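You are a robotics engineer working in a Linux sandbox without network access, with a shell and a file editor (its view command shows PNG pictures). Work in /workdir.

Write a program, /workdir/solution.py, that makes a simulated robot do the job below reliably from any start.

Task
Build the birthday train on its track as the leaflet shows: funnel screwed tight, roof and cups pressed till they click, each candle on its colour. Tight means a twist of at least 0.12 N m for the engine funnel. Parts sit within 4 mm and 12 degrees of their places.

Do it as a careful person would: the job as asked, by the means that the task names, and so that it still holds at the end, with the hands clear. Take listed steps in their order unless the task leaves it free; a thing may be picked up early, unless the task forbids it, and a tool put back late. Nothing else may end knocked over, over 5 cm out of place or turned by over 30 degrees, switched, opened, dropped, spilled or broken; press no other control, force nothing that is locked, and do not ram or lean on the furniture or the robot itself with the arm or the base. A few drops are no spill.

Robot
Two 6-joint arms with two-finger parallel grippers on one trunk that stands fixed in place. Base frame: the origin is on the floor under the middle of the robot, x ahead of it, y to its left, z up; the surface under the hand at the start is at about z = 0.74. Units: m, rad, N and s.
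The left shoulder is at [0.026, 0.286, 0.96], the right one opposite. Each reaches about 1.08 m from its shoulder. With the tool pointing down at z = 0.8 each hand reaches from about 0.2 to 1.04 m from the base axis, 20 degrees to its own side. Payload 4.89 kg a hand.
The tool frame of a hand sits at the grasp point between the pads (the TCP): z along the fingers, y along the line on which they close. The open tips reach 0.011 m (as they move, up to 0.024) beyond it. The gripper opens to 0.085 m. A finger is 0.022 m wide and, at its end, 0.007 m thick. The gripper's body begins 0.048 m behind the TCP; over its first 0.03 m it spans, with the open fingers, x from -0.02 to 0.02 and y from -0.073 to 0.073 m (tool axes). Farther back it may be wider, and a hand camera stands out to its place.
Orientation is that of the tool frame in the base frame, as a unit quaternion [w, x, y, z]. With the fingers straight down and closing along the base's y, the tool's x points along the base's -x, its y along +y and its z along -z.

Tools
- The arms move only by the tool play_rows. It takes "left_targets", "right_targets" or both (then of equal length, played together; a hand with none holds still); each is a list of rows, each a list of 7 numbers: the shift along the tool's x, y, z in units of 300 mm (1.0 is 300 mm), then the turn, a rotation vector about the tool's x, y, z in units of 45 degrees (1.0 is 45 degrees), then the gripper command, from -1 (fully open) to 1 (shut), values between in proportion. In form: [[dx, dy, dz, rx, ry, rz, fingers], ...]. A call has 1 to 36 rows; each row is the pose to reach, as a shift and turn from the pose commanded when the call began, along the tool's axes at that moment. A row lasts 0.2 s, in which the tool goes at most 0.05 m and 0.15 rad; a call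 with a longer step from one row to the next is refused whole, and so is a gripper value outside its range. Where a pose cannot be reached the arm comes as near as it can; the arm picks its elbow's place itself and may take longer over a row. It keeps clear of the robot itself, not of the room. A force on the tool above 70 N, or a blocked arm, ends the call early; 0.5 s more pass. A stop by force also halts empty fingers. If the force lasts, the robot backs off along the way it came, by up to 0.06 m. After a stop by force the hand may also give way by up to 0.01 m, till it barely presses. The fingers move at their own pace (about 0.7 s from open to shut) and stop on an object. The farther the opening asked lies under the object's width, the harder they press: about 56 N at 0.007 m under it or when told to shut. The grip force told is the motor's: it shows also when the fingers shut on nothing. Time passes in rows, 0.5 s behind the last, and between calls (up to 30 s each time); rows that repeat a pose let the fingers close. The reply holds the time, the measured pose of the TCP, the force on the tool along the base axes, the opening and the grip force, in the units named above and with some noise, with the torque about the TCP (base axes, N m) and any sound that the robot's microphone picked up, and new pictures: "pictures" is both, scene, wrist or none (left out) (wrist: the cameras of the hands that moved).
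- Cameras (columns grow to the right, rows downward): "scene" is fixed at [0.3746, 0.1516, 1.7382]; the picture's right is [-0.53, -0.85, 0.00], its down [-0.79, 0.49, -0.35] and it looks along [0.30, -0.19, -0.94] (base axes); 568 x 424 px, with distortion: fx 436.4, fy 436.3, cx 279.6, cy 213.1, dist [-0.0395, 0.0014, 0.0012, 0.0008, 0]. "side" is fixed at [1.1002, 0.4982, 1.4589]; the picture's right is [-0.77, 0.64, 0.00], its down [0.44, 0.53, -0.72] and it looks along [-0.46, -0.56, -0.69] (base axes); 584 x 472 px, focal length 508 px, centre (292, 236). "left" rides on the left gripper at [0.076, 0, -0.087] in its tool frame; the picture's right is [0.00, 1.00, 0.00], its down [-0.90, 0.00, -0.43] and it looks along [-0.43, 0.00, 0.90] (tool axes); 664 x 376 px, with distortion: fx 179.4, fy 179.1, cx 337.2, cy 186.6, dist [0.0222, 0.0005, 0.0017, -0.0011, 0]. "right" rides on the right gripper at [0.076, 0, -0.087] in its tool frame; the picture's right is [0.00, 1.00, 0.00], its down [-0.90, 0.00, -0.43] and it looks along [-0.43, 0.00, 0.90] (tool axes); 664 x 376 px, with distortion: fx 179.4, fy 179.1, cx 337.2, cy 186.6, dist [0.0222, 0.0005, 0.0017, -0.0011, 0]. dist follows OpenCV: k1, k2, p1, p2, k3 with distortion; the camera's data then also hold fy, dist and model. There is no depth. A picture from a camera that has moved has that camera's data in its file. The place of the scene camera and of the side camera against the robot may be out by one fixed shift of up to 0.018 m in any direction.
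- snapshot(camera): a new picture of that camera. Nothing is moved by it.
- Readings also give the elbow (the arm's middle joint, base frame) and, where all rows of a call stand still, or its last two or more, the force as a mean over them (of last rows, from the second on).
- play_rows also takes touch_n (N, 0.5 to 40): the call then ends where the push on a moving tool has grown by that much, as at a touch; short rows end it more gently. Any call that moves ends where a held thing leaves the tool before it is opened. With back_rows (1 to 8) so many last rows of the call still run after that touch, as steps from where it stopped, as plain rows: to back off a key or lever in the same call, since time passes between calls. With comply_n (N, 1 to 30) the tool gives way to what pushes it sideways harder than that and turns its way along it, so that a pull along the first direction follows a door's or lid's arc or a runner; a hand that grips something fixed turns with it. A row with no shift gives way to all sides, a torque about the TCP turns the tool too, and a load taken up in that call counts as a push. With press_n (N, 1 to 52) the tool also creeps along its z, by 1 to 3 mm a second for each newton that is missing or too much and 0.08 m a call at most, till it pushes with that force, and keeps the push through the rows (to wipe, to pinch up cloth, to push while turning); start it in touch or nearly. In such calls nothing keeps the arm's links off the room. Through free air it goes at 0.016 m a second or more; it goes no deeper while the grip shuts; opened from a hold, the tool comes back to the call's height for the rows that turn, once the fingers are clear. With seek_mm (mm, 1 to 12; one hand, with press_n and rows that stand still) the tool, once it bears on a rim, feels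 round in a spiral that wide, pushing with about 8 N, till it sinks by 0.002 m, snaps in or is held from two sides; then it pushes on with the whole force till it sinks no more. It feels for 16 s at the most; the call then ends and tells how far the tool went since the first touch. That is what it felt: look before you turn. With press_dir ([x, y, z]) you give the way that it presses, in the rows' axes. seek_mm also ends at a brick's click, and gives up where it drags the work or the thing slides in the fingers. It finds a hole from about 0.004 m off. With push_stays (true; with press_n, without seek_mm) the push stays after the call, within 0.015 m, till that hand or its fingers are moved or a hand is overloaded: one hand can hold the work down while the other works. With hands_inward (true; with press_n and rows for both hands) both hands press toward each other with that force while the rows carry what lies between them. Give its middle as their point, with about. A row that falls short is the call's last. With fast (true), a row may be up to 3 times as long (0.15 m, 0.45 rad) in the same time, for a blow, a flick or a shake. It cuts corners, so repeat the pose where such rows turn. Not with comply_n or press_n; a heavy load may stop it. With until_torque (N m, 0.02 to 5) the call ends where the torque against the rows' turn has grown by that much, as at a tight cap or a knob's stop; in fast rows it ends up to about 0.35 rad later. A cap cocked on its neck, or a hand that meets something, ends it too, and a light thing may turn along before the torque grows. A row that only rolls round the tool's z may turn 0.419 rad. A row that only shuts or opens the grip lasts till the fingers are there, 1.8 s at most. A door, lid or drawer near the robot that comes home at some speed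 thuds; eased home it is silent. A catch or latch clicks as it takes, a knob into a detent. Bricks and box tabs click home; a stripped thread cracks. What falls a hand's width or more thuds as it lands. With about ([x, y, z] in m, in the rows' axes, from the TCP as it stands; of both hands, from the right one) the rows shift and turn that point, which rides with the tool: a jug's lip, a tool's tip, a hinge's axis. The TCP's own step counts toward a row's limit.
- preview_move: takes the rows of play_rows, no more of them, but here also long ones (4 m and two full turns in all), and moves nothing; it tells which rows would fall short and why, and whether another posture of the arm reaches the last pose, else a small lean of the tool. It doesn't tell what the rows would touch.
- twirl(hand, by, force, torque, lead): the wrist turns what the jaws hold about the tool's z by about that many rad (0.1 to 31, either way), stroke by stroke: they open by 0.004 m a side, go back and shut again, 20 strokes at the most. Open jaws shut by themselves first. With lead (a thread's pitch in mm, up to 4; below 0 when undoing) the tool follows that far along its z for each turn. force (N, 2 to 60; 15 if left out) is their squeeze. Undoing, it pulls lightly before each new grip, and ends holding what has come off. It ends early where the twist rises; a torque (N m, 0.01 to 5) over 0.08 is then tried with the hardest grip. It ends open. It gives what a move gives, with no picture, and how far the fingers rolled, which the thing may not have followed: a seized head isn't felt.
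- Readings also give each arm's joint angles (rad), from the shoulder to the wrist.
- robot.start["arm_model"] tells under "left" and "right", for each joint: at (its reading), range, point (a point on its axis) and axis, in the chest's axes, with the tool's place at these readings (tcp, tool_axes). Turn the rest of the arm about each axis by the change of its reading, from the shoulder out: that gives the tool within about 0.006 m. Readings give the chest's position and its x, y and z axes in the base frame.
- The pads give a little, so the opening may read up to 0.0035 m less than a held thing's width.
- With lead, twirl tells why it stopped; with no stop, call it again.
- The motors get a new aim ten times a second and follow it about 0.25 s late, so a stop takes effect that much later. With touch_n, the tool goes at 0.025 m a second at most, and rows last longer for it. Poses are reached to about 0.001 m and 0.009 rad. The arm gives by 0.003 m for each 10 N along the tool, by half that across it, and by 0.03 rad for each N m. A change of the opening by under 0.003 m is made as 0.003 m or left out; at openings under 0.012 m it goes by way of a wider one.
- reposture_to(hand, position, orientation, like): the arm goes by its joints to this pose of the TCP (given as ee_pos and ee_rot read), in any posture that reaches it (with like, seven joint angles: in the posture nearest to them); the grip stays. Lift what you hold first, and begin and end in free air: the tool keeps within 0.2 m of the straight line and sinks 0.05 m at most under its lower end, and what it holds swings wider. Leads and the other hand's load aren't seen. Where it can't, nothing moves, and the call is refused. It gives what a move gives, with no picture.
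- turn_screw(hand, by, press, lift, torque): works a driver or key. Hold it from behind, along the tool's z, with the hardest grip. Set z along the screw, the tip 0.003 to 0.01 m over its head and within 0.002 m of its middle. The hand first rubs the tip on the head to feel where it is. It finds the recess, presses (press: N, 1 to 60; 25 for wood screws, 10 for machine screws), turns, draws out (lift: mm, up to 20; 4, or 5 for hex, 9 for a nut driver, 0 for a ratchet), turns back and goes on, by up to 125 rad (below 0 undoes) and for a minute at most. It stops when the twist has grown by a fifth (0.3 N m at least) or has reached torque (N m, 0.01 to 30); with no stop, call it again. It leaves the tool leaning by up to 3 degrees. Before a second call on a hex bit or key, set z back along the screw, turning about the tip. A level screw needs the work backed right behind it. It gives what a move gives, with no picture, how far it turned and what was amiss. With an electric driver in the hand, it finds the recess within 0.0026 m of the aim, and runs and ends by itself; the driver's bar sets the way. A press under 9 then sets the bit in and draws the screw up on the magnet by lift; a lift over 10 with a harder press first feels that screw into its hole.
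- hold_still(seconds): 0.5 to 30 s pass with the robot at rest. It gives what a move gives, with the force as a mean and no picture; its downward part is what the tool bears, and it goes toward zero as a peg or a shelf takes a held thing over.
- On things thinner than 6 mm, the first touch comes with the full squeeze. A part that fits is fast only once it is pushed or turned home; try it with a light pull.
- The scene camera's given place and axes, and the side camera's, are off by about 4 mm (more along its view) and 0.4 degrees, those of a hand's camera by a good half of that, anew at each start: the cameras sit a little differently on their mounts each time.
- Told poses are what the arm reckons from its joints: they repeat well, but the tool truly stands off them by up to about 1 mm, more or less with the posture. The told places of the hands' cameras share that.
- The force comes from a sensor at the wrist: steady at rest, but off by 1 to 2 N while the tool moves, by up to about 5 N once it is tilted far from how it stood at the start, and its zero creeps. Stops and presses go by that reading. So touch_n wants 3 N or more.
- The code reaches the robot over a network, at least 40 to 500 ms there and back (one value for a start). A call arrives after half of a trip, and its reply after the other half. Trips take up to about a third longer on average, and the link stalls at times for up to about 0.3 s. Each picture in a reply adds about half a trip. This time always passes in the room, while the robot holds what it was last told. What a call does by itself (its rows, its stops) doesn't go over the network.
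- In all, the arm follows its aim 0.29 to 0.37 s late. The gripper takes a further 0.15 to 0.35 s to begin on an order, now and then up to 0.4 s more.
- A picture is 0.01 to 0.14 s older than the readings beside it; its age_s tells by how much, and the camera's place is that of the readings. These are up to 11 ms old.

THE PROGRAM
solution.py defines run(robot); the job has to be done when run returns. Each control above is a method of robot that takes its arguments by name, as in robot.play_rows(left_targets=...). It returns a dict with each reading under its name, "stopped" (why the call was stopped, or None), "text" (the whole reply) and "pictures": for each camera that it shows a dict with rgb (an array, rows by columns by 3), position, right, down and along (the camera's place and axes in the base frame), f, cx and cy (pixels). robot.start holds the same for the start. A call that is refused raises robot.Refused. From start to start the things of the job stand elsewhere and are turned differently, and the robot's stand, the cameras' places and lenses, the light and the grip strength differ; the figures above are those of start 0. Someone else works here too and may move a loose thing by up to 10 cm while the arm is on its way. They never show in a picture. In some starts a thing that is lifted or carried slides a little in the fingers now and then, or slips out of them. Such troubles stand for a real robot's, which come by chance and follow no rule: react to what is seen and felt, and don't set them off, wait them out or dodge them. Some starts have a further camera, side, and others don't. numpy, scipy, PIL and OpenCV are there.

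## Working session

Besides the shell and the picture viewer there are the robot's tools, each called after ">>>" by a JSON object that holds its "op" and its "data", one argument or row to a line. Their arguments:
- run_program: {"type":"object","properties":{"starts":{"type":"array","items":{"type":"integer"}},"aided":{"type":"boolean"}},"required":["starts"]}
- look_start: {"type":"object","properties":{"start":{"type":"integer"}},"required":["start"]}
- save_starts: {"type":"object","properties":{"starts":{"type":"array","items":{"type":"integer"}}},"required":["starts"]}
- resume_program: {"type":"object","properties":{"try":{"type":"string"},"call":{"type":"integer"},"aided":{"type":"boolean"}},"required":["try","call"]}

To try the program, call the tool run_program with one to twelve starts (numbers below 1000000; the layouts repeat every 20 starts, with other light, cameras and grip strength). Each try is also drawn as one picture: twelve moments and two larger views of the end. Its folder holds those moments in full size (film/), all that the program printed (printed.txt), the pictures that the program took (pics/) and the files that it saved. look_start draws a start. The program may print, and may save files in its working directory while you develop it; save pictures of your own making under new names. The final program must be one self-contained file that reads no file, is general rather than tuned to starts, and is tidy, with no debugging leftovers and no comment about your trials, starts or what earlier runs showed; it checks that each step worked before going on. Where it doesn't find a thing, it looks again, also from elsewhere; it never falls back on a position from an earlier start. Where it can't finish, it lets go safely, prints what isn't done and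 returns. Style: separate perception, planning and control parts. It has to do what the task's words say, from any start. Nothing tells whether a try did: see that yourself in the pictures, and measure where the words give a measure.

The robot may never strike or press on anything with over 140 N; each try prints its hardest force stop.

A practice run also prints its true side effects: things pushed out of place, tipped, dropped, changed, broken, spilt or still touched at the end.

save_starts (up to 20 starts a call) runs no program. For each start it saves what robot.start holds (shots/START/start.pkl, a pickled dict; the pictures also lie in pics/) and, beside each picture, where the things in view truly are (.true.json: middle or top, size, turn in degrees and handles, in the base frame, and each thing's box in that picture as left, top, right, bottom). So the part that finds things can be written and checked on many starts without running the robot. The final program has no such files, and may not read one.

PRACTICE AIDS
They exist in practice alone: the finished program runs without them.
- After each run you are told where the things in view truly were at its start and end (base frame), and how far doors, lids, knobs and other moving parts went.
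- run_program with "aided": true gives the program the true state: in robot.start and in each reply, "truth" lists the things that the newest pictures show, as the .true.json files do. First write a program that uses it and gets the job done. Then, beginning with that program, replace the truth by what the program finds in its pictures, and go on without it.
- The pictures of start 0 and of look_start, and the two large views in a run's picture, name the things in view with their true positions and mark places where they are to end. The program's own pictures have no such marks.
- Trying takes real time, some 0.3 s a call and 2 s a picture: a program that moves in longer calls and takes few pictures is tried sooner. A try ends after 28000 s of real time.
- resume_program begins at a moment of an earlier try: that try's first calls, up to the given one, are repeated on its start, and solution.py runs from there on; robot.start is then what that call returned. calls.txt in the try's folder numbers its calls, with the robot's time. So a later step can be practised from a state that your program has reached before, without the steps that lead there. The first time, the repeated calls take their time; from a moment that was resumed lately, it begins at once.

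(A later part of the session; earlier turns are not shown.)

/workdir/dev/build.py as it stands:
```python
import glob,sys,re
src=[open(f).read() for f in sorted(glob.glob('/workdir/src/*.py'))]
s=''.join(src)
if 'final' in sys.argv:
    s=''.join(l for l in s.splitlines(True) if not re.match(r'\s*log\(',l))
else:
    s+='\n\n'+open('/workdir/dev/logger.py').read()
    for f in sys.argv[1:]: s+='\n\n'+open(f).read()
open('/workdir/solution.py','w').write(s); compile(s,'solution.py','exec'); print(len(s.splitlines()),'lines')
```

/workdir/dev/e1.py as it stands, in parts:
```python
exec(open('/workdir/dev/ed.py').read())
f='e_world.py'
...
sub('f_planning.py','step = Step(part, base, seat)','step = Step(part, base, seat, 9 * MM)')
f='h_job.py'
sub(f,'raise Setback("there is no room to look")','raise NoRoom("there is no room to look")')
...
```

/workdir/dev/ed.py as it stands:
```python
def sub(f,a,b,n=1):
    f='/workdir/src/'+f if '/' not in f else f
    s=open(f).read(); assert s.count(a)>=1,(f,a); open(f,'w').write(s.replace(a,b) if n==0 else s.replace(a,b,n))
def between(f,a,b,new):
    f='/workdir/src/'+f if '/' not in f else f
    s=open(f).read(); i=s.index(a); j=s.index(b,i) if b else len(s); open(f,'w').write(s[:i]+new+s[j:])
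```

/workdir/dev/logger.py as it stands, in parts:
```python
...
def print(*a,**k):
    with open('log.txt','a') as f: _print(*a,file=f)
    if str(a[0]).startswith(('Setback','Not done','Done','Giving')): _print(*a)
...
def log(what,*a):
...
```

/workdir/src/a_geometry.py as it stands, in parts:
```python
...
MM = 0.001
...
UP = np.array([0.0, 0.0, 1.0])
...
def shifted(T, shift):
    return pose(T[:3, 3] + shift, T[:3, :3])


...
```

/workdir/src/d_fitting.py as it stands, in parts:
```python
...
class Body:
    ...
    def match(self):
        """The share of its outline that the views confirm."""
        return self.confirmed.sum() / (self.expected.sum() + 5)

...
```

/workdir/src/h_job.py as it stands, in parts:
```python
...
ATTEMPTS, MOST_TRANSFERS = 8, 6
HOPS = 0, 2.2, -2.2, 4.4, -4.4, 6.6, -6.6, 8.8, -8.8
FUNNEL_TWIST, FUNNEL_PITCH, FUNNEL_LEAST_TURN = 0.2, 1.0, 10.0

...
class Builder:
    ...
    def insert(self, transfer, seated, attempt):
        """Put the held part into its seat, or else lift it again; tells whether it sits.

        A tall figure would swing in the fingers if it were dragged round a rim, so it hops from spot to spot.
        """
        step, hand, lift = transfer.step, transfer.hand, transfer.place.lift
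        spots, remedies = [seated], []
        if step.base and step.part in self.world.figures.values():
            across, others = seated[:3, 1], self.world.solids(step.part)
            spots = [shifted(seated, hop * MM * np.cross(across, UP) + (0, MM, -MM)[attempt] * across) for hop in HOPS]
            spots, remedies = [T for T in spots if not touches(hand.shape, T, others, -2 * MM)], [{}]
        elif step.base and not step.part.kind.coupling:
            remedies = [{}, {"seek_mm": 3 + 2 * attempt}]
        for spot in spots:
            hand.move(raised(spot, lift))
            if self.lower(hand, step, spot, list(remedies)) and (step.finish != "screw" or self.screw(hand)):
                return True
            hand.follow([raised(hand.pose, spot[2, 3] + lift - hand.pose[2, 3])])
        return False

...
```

```bash
cd /workdir && awk '/-- number/{p=1} p' runs/026_start65/log.txt | cut -c1-170 | head -100; ls runs/026_start65 | grep -i numb
```

```text
-- number seen True m0.78 *m0.78(-0.14 0.48 -0.20)(0.09 0.07 -0.93) m0.46 (0.922 0.217 0.746)
  grip left y tilt 0 gap 8.0 F (0.2 -0.5 0.2) N 59.3 
  inhand *m0.83(0.15 -0.06 0.12)(0.11 -0.00 0.00) gap 8.0
  target True m0.78(0.18 0.55 0.19)(0.01 0.03 0.00)
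  felt (0.02 0.08 -0.02)(0.15 -0.12 -0.05) F (-0.4 -0.3 0.0) M [0.01, -0.05, -0.01] gap 8.0 stopped in row 15 (left hand): touch
  placed number m0.92  (-1.48 -0.72 0.15)(-0.58 1.00 -1.10) 
-- number seen True *m0.88(0.54 -0.41 -0.27)(-0.05 -0.30 -0.38) m0.88 m0.65 (0.821 0.033 0.751)
  grip right y tilt 0 gap 8.0 F (-0.9 0.1 0.6) N 58.8 
  inhand *m0.87(0.04 -0.61 -0.04)(0.68 0.00 0.11) gap 8.0
  target True m0.77(0.93 0.01 -0.58)(-0.06 -0.09 -0.11)
  felt (-0.35 -0.33 13.51)(-0.09 0.05 -0.13) F (-1.2 0.6 0.3) M [-0.07, -0.07, 0.02] gap 8.0 stopped in row 10 (right hand): touch
  felt (-0.65 -0.33 13.21)(-0.09 0.05 -0.13) F (-1.2 0.5 0.5) M [-0.05, -0.05, 0.03] gap 8.0 stopped in row 3 (right hand): touch
  sought (-0.45 -0.43 13.21)(-0.17 0.13 -0.13) F (-2.8 -0.2 7.2) M [-0.04, 0.1, 0.05] gap 8.0 
  felt (-0.35 -0.43 12.81)(-0.10 0.38 0.11) F (-2.5 1.0 0.8) M [-0.06, -0.12, 0.04] gap 8.0 stopped in row 3 (right hand): touch
  felt (0.13 0.27 13.71)(-0.49 -0.04 -0.05) F (-0.8 0.2 0.3) M [-0.03, -0.14, 0.03] gap 8.0 stopped in row 10 (right hand): touch
  felt (-0.17 -0.53 13.91)(0.08 -0.27 -0.05) F (-0.6 0.1 0.3) M [-0.11, -0.12, 0.02] gap 8.0 stopped in row 3 (right hand): touch
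  sought (-0.07 -0.23 13.81)(0.00 -0.19 -0.05) F (-2.1 -0.2 7.2) M [-0.11, -0.01, 0.01] gap 8.0 
  felt (-0.07 -0.23 13.91)(0.08 -0.27 -0.05) F (-1.0 0.3 0.9) M [-0.1, -0.13, 0.02] gap 8.0 stopped in row 3 (right hand): touch
  felt (0.67 -0.22 13.81)(-0.33 -0.03 -0.05) F (-1.0 0.4 1.1) M [-0.03, -0.15, 0.02] gap 8.0 stopped in row 9 (right hand): touch
  felt (0.67 -0.22 13.81)(-0.33 -0.03 -0.05) F (-1.0 0.2 1.2) M [-0.01, -0.17, 0.02] gap 8.0 stopped in row 3 (right hand): touch
  sought (0.67 -0.22 13.81)(-0.33 -0.03 0.11) F (-2.3 -0.3 8.2) M [-0.01, -0.07, 0.03] gap 8.0 
  felt (0.77 -0.12 13.81)(-0.32 -0.20 -0.05) F (-0.9 0.2 1.4) M [0.03, -0.17, 0.02] gap 8.0 stopped in row 3 (right hand): touch
  felt (0.20 -0.13 13.81)(0.08 -0.27 0.11) F (-0.6 0.4 1.1) M [-0.04, -0.14, 0.02] gap 8.0 stopped in row 10 (right hand): touch
  felt (0.10 -0.03 13.71)(0.08 -0.27 0.11) F (-0.8 0.2 1.3) M [-0.03, -0.15, 0.01] gap 8.0 stopped in row 3 (right hand): touch
  sought (0.20 0.07 13.71)(0.08 -0.10 -0.05) F (-2.2 0.1 8.1) M [-0.09, -0.09, 0.02] gap 8.0 
  felt (0.30 0.07 13.71)(0.08 -0.27 0.11) F (-1.1 0.1 1.6) M [-0.04, -0.17, 0.01] gap 8.0 stopped in row 3 (right hand): touch
  felt (-0.11 -0.02 13.91)(-0.17 0.29 -0.38) F (-1.2 0.0 0.8) M [0.01, -0.19, 0.01] gap 8.0 stopped in row 10 (right hand): touch
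  felt (0.09 0.28 13.91)(-0.17 0.29 -0.38) F (-1.2 -0.6 0.4) M [0.04, -0.17, 0.01] gap 8.0 stopped in row 3 (right hand): touch
  sought (0.29 0.38 13.91)(-0.10 0.38 0.19) F (-1.7 -1.0 7.7) M [0.06, 0.01, 0.03] gap 8.0 
  felt (0.39 0.48 13.91)(-0.18 0.29 0.19) F (-0.5 -0.2 1.2) M [0.11, -0.08, 0.02] gap 8.0 stopped in row 3 (right hand): touch
  felt (-0.02 -0.24 13.61)(-0.17 -0.03 0.19) F (-0.5 0.5 0.3) M [-0.08, -0.08, 0.03] gap 8.0 stopped in row 9 (right hand): touch
  felt (-0.12 -0.24 13.61)(-0.17 -0.03 0.19) F (-0.3 0.5 0.6) M [-0.07, -0.08, 0.02] gap 8.0 stopped in row 3 (right hand): touch
  sought (0.08 -0.14 13.61)(-0.17 -0.03 0.19) F (-1.8 0.1 7.6) M [-0.1, 0.0, 0.02] gap 8.0 
  felt (0.08 -0.14 13.61)(-0.17 -0.03 0.19) F (-0.6 0.3 1.4) M [-0.08, -0.09, 0.01] gap 8.0 stopped in row 3 (right hand): touch
  felt (0.31 -0.12 13.81)(-0.17 -0.03 0.19) F (-0.7 -0.3 0.9) M [0.04, -0.1, 0.02] gap 8.0 stopped in row 9 (right hand): touch
  felt (0.21 -0.12 13.81)(-0.17 -0.03 0.19) F (-0.9 -0.3 1.2) M [0.06, -0.12, 0.01] gap 8.0 stopped in row 3 (right hand): touch
  sought (0.31 -0.12 13.81)(-0.00 -0.02 0.20) F (-1.6 -0.8 8.3) M [0.07, 0.01, 0.02] gap 8.0 
  felt (0.41 -0.02 13.81)(-0.17 -0.03 0.19) F (-0.9 -0.1 1.6) M [0.11, -0.09, 0.02] gap 8.0 stopped in row 3 (right hand): touch
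  felt (0.46 -0.14 13.71)(-0.17 -0.03 0.11) F (-0.7 -0.3 0.5) M [0.06, -0.13, 0.02] gap 8.0 stopped in row 10 (right hand): touch
  felt (0.36 -0.14 13.71)(-0.17 -0.03 0.11) F (-0.8 -0.3 0.7) M [0.07, -0.13, 0.02] gap 8.0 stopped in row 3 (right hand): touch
  sought (0.36 0.06 13.71)(-0.17 -0.03 0.19) F (-1.7 -0.4 7.4) M [-0.04, -0.06, 0.02] gap 8.0 
  felt (0.46 -0.04 13.71)(-0.17 -0.03 0.19) F (-1.0 0.0 1.2) M [-0.01, -0.1, 0.02] gap 8.0 stopped in row 3 (right hand): touch
  felt (0.43 0.69 13.81)(0.07 0.06 0.20) F (-0.4 0.6 0.6) M [-0.05, -0.12, 0.01] gap 8.0 stopped in row 10 (right hand): touch
  felt (-0.17 0.19 13.91)(0.07 0.06 0.20) F (-0.3 0.5 0.4) M [-0.05, -0.04, 0.0] gap 8.0 stopped in row 3 (right hand): touch
  sought (-0.07 0.19 13.91)(0.07 0.06 0.20) F (-1.3 -0.1 7.7) M [-0.04, 0.08, 0.01] gap 8.0 
  felt (-0.07 0.19 13.91)(0.07 0.06 0.20) F (-0.6 0.9 1.0) M [-0.05, -0.08, 0.0] gap 8.0 stopped in row 3 (right hand): touch
  inhand *m0.82(-0.06 -0.12 -0.06)(0.25 -0.01 -0.17) gap 8.0
  target True m0.74(-0.26 -0.10 -0.09)(-0.03 0.02 0.05)
  felt (0.21 -0.04 13.70)(-0.32 -0.13 0.07) F (-0.2 0.4 0.5) M [-0.03, -0.08, 0.01] gap 8.0 stopped in row 10 (right hand): touch
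  felt (0.11 -0.04 13.70)(-0.32 -0.13 0.07) F (-0.4 0.5 0.9) M [-0.05, -0.1, 0.01] gap 8.0 stopped in row 3 (right hand): touch
  sought (0.31 -0.04 13.70)(-0.15 -0.12 0.07) F (-1.7 -0.3 7.9) M [-0.01, 0.0, 0.02] gap 8.0 
  felt (0.31 0.06 13.70)(-0.23 -0.21 0.07) F (-0.5 0.4 1.1) M [0.01, -0.1, 0.01] gap 8.0 stopped in row 3 (right hand): touch
  felt (0.30 -0.64 13.70)(0.32 0.21 0.07) F (-0.5 0.6 0.8) M [-0.08, -0.1, 0.02] gap 8.0 stopped in row 10 (right hand): touch
  felt (0.30 -0.04 13.90)(-0.25 0.44 -0.42) F (-1.0 0.5 0.4) M [-0.07, -0.15, 0.01] gap 8.0 stopped in row 3 (right hand): touch
  sought (0.40 -0.14 13.90)(-0.16 0.36 -0.42) F (-2.0 -0.2 7.5) M [-0.04, 0.0, 0.02] gap 8.0 
  felt (0.40 -0.04 13.90)(-0.08 0.28 -0.26) F (-0.9 0.3 0.9) M [-0.04, -0.18, 0.01] gap 8.0 stopped in row 3 (right hand): touch
  felt (0.73 -0.04 13.90)(-0.24 -0.04 0.23) F (-0.7 0.4 0.5) M [-0.05, -0.14, 0.01] gap 8.0 stopped in row 10 (right hand): touch
  felt (0.23 -0.04 13.90)(-0.15 -0.12 -0.26) F (-0.7 0.3 1.2) M [-0.03, -0.12, 0.01] gap 8.0 stopped in row 3 (right hand): touch
  sought (0.33 -0.04 13.90)(-0.15 -0.12 -0.26) F (-1.8 -0.2 7.9) M [-0.04, -0.01, 0.02] gap 8.0 
  felt (0.33 0.06 13.90)(-0.15 -0.12 -0.26) F (-0.6 0.4 0.9) M [-0.03, -0.14, 0.01] gap 8.0 stopped in row 3 (right hand): touch
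  felt (-0.42 0.25 13.60)(0.17 -0.28 0.07) F (-0.9 0.1 1.0) M [-0.01, -0.15, 0.0] gap 8.0 stopped in row 10 (right hand): touch
  felt (-0.22 0.25 13.60)(0.17 -0.28 0.07) F (-1.0 0.0 0.3) M [-0.01, -0.16, 0.0] gap 8.0 stopped in row 3 (right hand): touch
  sought (-0.02 0.35 13.60)(0.01 -0.12 -0.01) F (-2.2 -0.1 7.7) M [-0.09, -0.04, -0.01] gap 8.0 
  felt (-0.12 0.15 13.60)(0.17 -0.28 0.07) F (-0.8 0.5 1.1) M [-0.02, -0.14, 0.0] gap 8.0 stopped in row 3 (right hand): touch
  felt (0.14 -0.33 13.80)(0.10 -0.36 -0.01) F (-0.9 0.5 1.4) M [-0.06, -0.13, 0.01] gap 8.0 stopped in row 10 (right hand): touch
  felt (0.14 -0.33 13.80)(0.09 -0.04 0.07) F (-0.6 0.6 0.7) M [-0.06, -0.12, -0.01] gap 8.0 stopped in row 3 (right hand): touch
  sought (0.54 -0.03 13.80)(-0.08 -0.04 0.07) F (-1.4 1.2 7.7) M [0.02, -0.08, 0.0] gap 8.0 
  felt (0.44 0.07 13.80)(-0.24 0.12 0.07) F (-1.5 0.6 1.9) M [0.0, -0.17, 0.0] gap 8.0 stopped in row 3 (right hand): touch
  felt (0.27 -0.35 13.60)(0.09 -0.04 0.07) F (-0.5 0.5 0.6) M [-0.06, -0.1, 0.01] gap 8.0 stopped in row 10 (right hand): touch
  felt (0.17 -0.35 13.60)(0.09 -0.04 0.07) F (-0.6 0.7 0.7) M [-0.1, -0.12, 0.01] gap 8.0 stopped in row 3 (right hand): touch
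  sought (0.27 -0.25 13.60)(0.09 -0.04 0.07) F (-1.7 0.4 7.9) M [-0.13, 0.0, 0.0] gap 8.0 
  felt (0.37 -0.25 13.60)(0.09 -0.04 0.07) F (-0.5 0.7 0.8) M [-0.11, -0.11, 0.01] gap 8.0 stopped in row 3 (right hand): touch
  felt (0.06 -0.33 13.70)(0.09 -0.04 0.07) F (-1.1 0.5 1.5) M [-0.07, -0.16, 0.02] gap 8.0 stopped in row 10 (right hand): touch
  felt (0.06 0.07 13.80)(-0.40 0.11 0.06) F (-0.7 0.6 1.1) M [-0.05, -0.1, 0.01] gap 8.0 stopped in row 3 (right hand): touch
  sought (0.16 -0.13 13.80)(-0.24 0.12 0.07) F (-1.6 0.1 7.7) M [0.0, -0.03, 0.01] gap 8.0 
  felt (-0.04 0.07 13.80)(-0.32 0.03 0.07) F (-0.4 0.4 0.8) M [0.0, -0.15, 0.0] gap 8.0 stopped in row 3 (right hand): touch
  felt (-0.55 0.05 13.70)(0.09 -0.04 -0.42) F (-0.4 0.2 1.3) M [-0.02, -0.06, 0.01] gap 8.0 stopped in row 10 (right hand): touch
  felt (-0.55 0.05 13.70)(0.09 -0.04 -0.42) F (-0.5 0.4 1.3) M [-0.04, -0.09, 0.01] gap 8.0 stopped in row 3 (right hand): touch
  sought (-0.45 0.05 13.70)(0.09 -0.04 -0.42) F (-1.5 0.1 8.3) M [-0.06, 0.02, 0.01] gap 8.0 
  felt (-0.35 0.15 13.70)(0.09 -0.04 -0.42) F (-0.3 0.3 1.9) M [-0.02, -0.05, 0.01] gap 8.0 stopped in row 3 (right hand): touch
  felt (-0.03 0.27 13.80)(0.09 -0.04 -0.42) F (-0.7 0.2 0.9) M [-0.01, -0.1, 0.01] gap 8.0 stopped in row 10 (right hand): touch
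  felt (-0.03 0.27 13.80)(0.09 -0.04 -0.42) F (-0.4 0.1 0.5) M [0.0, -0.09, 0.0] gap 8.0 stopped in row 3 (right hand): touch
  sought (0.07 0.27 13.80)(0.09 0.13 -0.42) F (-1.8 -0.3 7.9) M [-0.01, 0.0, 0.02] gap 8.0 
  felt (0.07 0.37 13.80)(0.09 -0.04 -0.42) F (-0.8 0.6 1.0) M [-0.01, -0.13, 0.01] gap 8.0 stopped in row 3 (right hand): touch
  inhand *m0.82(-0.02 0.08 -0.14)(-0.01 0.05 0.16) gap 8.0
  target True m0.73(0.04 -0.12 -0.04)(-0.02 0.02 -0.03)
  felt (-0.16 -0.27 -0.25)(0.07 0.02 -0.07) F (-1.0 0.3 0.5) M [-0.03, -0.14, 0.01] gap 8.0 stopped in row 15 (right hand): touch
  placed number m0.88  (-0.02 -0.33 0.09)(-0.21 0.07 -0.58) 
  t 939.0 cpu 80 call 453
-- sun seen True m0.88 *m0.89(0.76 -0.17 -0.48)(0.07 0.00 -2.93) (0.966 0.271 0.745)
  grip left y tilt 10 gap 8.0 F (-0.2 -0.5 0.2) N 58.8 
  inhand *m0.60(0.19 0.03 -0.01)(0.03 0.28 0.03) gap 8.0
  target True m0.80(-1.35 0.33 0.25)(-0.04 0.13 0.24)
  felt (0.30 -0.47 11.93)(-0.15 0.17 0.21) F (0.6 0.2 -0.8) M [-0.03, -0.05, -0.01] gap 8.0 stopped in row 10 (left hand): touch
  felt (0.50 -0.17 -0.27)(0.01 0.17 0.21) F (0.1 -0.2 0.7) M [0.01, -0.16, 0.01] gap 8.0 stopped in row 8 (left hand): touch
  placed sun m0.98  (0.25 -0.15 0.01)(0.80 -0.52 0.08) 
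  final chassis m0.75  (0.30 1.05 -0.26)(0.43 -0.50 0.05) (62.6 1.3)
  final pink wagon m0.70  (-0.33 0.53 -0.39)(0.58 -0.37 -1.01) (163.8 0.7)
  final teal wagon m0.69  (1.16 -1.08 -0.49)(0.47 0.37 -0.16) (245.1 -1.0)
  final yellow wagon m0.78  (0.99 -1.01 -0.92)(0.74 0.08 0.31) (325.0 -0.8)
ov068_pick_number.jpg
ov069_inhand_number.jpg
ov070_target_number.jpg
ov071_placed_number.jpg
ov072_pick_number.jpg
ov073_inhand_number.jpg
ov074_target_number.jpg
ov075_inhand_number.jpg
ov076_target_number.jpg
ov077_inhand_number.jpg
ov078_target_number.jpg
ov079_placed_number.jpg
```

```bash
cd /workdir/runs/026_start65 && python - <<'EOF'
import cv2,numpy as np
a=[cv2.imread(f) for f in ('ov072_pick_number.jpg','ov073_inhand_number.jpg','ov074_target_number.jpg','ov079_placed_number.jpg')]
cv2.imwrite('/tmp/m.png',np.vstack([np.hstack(a[:2]),np.hstack(a[2:])]))
EOF
grep CAL log.txt; grep -h CAL ../026_start*/log.txt | cut -c1-150
```

```text
CAL right teal wagon m0.87(-0.59 0.23 0.34)(0.03 -0.02 0.20) (-0.72 -2.15 0.01)(-0.15 0.28 0.07)
CAL left chassis m0.82(-0.11 -0.06 -0.20)(-0.03 0.03 0.23) (-1.11 -0.10 -1.16)(0.08 0.11 0.06)
CAL right teal wagon m0.84(0.13 0.32 -0.13)(-0.01 -0.01 0.10) (-0.09 0.95 -0.72)(0.02 0.13 -0.08)
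CAL left chassis m0.82(0.17 0.95 -0.26)(0.03 0.00 -1.73) (2.62 0.81 -7.65)(-0.14 0.15 0.06)
CAL right pink wagon m0.66(-3.01 0.91 0.49)(-0.00 -0.02 0.61) (1.87 -2.15 -5.66)(0.07 0.15 0.01)
CAL left teal wagon m0.87(-0.16 -0.06 -0.18)(-0.03 -0.01 0.41) (-0.32 -2.70 2.51)(-0.07 0.18 0.22)
CAL right teal wagon m0.87(-0.52 -0.61 0.39)(-0.01 0.01 -0.15) (-1.35 -2.11 -5.34)(-0.08 0.12 0.33)
CAL left pink wagon m0.90(-0.08 0.08 0.05)(0.01 0.01 1.12) (-2.11 -0.20 -2.57)(-0.28 -0.09 0.21)
CAL right teal wagon m0.90(1.95 0.78 -0.26)(-0.01 -0.01 -3.49) (1.64 1.78 5.71)(-0.06 -0.08 0.06)
CAL left purple wagon m0.86(-0.12 0.27 0.21)(-0.01 0.01 -2.75) (2.38 -2.26 0.39)(-0.21 0.20 0.09)
CAL right pink wagon m0.89(0.78 3.00 0.20)(0.02 -0.01 -3.06) (2.08 1.23 3.15)(-0.35 0.08 -0.06)
CAL left teal wagon m0.85(0.85 0.49 0.36)(-0.00 0.02 -1.75) (2.33 -0.61 -1.47)(-0.08 -0.01 0.13)
CAL right pink wagon m0.88(-0.01 0.84 -0.12)(-0.04 -0.01 -4.18) (1.86 -2.19 -2.41)(-0.12 0.39 -0.09)
CAL left purple wagon m0.82(-0.37 -0.40 -0.42)(-0.00 0.00 1.62) (-2.58 0.76 -3.32)(0.07 0.10 -0.04)
CAL right purple wagon m0.04(0.55 1.86 0.05)(0.00 -0.00 -2.05) False
CAL right pink wagon m0.84(-0.06 -2.35 -0.08)(-0.02 -0.03 6.83) (-3.21 1.32 7.37)(-0.26 -0.12 -0.15)
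CAL left chassis m0.79(-0.27 0.31 -0.24)(0.00 0.01 -1.85) (2.67 0.55 -0.92)(-0.09 0.11 0.07)
CAL right teal wagon m0.88(0.36 0.55 -0.37)(0.02 -0.00 -1.92) (1.14 -0.61 4.28)(0.05 0.30 0.26)
CAL left pink wagon m0.86(1.79 1.43 0.11)(-0.03 -0.03 -2.07) (1.05 1.46 1.06)(-0.36 -0.04 -0.08)
CAL right purple wagon m0.91(-1.40 0.59 0.32)(-0.01 0.02 -0.73) (1.40 -2.19 -1.53)(-0.04 0.18 -0.07)
CAL left chassis m0.80(0.01 0.23 -0.14)(-0.03 -0.03 -0.19) (0.72 -0.08 -6.39)(-0.05 0.12 -0.05)
CAL right teal wagon m0.87(-0.59 0.23 0.34)(0.03 -0.02 0.20) (-0.72 -2.15 0.01)(-0.15 0.28 0.07)
CAL left chassis m0.82(-0.11 -0.06 -0.20)(-0.03 0.03 0.23) (-1.11 -0.10 -1.16)(0.08 0.11 0.06)
CAL right pink wagon m0.90(0.05 -0.12 -0.03)(0.01 0.00 0.29) (-0.05 0.37 -2.91)(-0.23 0.13 -0.09)
CAL left chassis m0.83(-0.02 -0.34 -0.08)(-0.01 -0.00 0.15) (-1.25 -1.70 2.22)(-0.25 0.19 0.03)
CAL right pink wagon m0.89(-0.01 0.32 -0.88)(-0.04 0.01 -0.06) (0.56 -0.93 2.31)(0.08 0.19 -0.37)
CAL left purple wagon m0.85(0.11 0.27 0.85)(-0.03 0.00 -0.25) (-0.02 0.10 -3.53)(-0.23 0.15 0.09)
```

View /tmp/m.png

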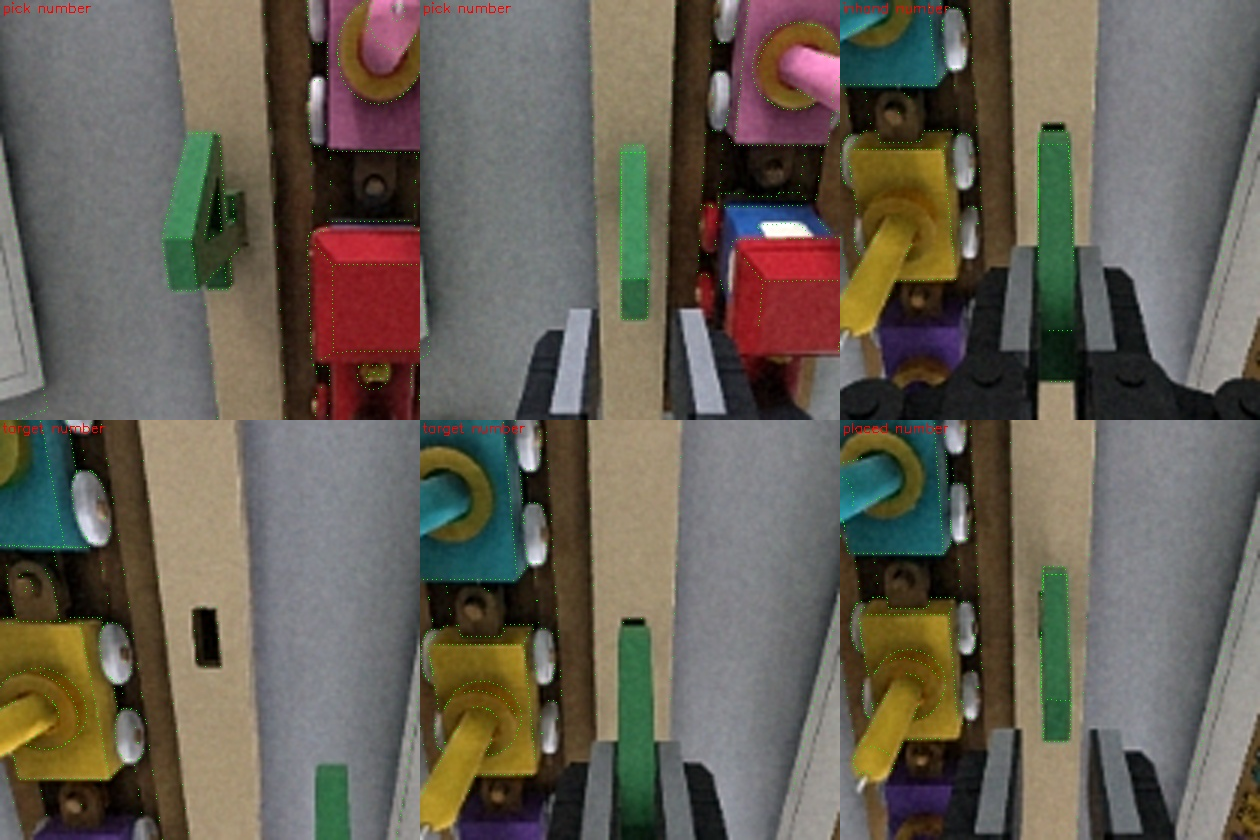

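```bash
cd /workdir && cat > /tmp/e4.py <<'EOF'
exec(open('/workdir/dev/ed.py').read())
sub('h_job.py','''HOPS = 0, 2.2, -2.2, 4.4, -4.4, 6.6, -6.6, 8.8, -8.8
''','''# Where a figure's slot is felt for, in mm along and across it, the likeliest spots first.
HOPS = sorted(itertools.product(2.2 * np.arange(-4, 5), range(-2, 3)), key=lambda hop: abs(hop[0]) + 1.8 * hop[1] ** 2)
HOPS_PER_AIM = 15
''')
sub('h_job.py','''            spots = [shifted(seated, hop * MM * np.cross(across, UP) + (0, MM, -MM)[attempt] * across) for hop in HOPS]
''','''            hops = HOPS[attempt * HOPS_PER_AIM:][:HOPS_PER_AIM]
            spots = [shifted(seated, (a * np.cross(across, UP) + b * across) * MM) for a, b in hops]
''')
EOF
python /tmp/e4.py && python dev/build.py && python -c "
import itertools,numpy as np
print([(round(float(a),1),b) for a,b in sorted(itertools.product(2.2 * np.arange(-4, 5), range(-2, 3)), key=lambda hop: abs(hop[0]) + 1.8 * hop[1] ** 2)])"
```

```text
2403 lines
[(0.0, 0), (0.0, -1), (0.0, 1), (-2.2, 0), (2.2, 0), (-2.2, -1), (-2.2, 1), (2.2, -1), (2.2, 1), (-4.4, 0), (4.4, 0), (-4.4, -1), (-4.4, 1), (4.4, -1), (4.4, 1), (-6.6, 0), (6.6, 0), (0.0, -2), (0.0, 2), (-6.6, -1), (-6.6, 1), (6.6, -1), (6.6, 1), (-8.8, 0), (8.8, 0), (-2.2, -2), (-2.2, 2), (2.2, -2), (2.2, 2), (-8.8, -1), (-8.8, 1), (8.8, -1), (8.8, 1), (-4.4, -2), (-4.4, 2), (4.4, -2), (4.4, 2), (-6.6, -2), (-6.6, 2), (6.6, -2), (6.6, 2), (-8.8, -2), (-8.8, 2), (8.8, -2), (8.8, 2)]
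```

```bash
cd /workdir && cat > /tmp/e5.py <<'EOF'
exec(open('/workdir/dev/ed.py').read())
sub('h_job.py','''HOPS_PER_AIM = 15
''','''HOP_ROUNDS = [HOPS[:3] + HOPS[first:first + 14] for first in (3, 17, 31)]
''')
sub('h_job.py','''            hops = HOPS[attempt * HOPS_PER_AIM:][:HOPS_PER_AIM]
            spots = [shifted(seated, (a * np.cross(across, UP) + b * across) * MM) for a, b in hops]
''','''            spots = [shifted(seated, (a * np.cross(across, UP) + b * across) * MM) for a, b in HOP_ROUNDS[attempt]]
''')
EOF
python /tmp/e5.py && python dev/build.py; cat > dev/chk.py <<'EOF'
# prints setbacks and the slow steps of runs
import sys,re,glob
for f in [f for p in sys.argv[1:] for f in sorted(glob.glob(f'/workdir/runs/{p}*/log.txt'))]:
    L=open(f).read().split('\n'); last=0; part='survey'; out=[]
    for l in L:
        m=re.match(r'-- (.*) seen',l)
        if m: part=m.group(1)
        m=re.match(r'  t (\S+) cpu (\S+) call (\d+)',l)
        if m:
            c=int(m.group(3))
            if c-last>29: out.append(f'{part}:{last}-{c}')
            last=c
        if l.startswith('Setback'): out.append(l[9:])
    print(f.split('/')[-2],out)
EOF
python dev/chk.py 026
```

```text
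2402 lines
026_start56 []
026_start57 []
026_start58 ['sun:341-375']
026_start59 []
026_start60 []
026_start61 []
026_start62 ['cup 1:158-191', 'the cup 2 is not where it was', 'cup 2:191-290', 'the sun does not sit in its place']
026_start63 ['the boiler slipped out of the fingers', 'sun:326-357']
026_start64 []
026_start65 ['number:295-453']
026_start66 []
026_start67 ['the purple wagon slipped out of the fingers', 'purple wagon:147-179', 'sun:341-371']
```

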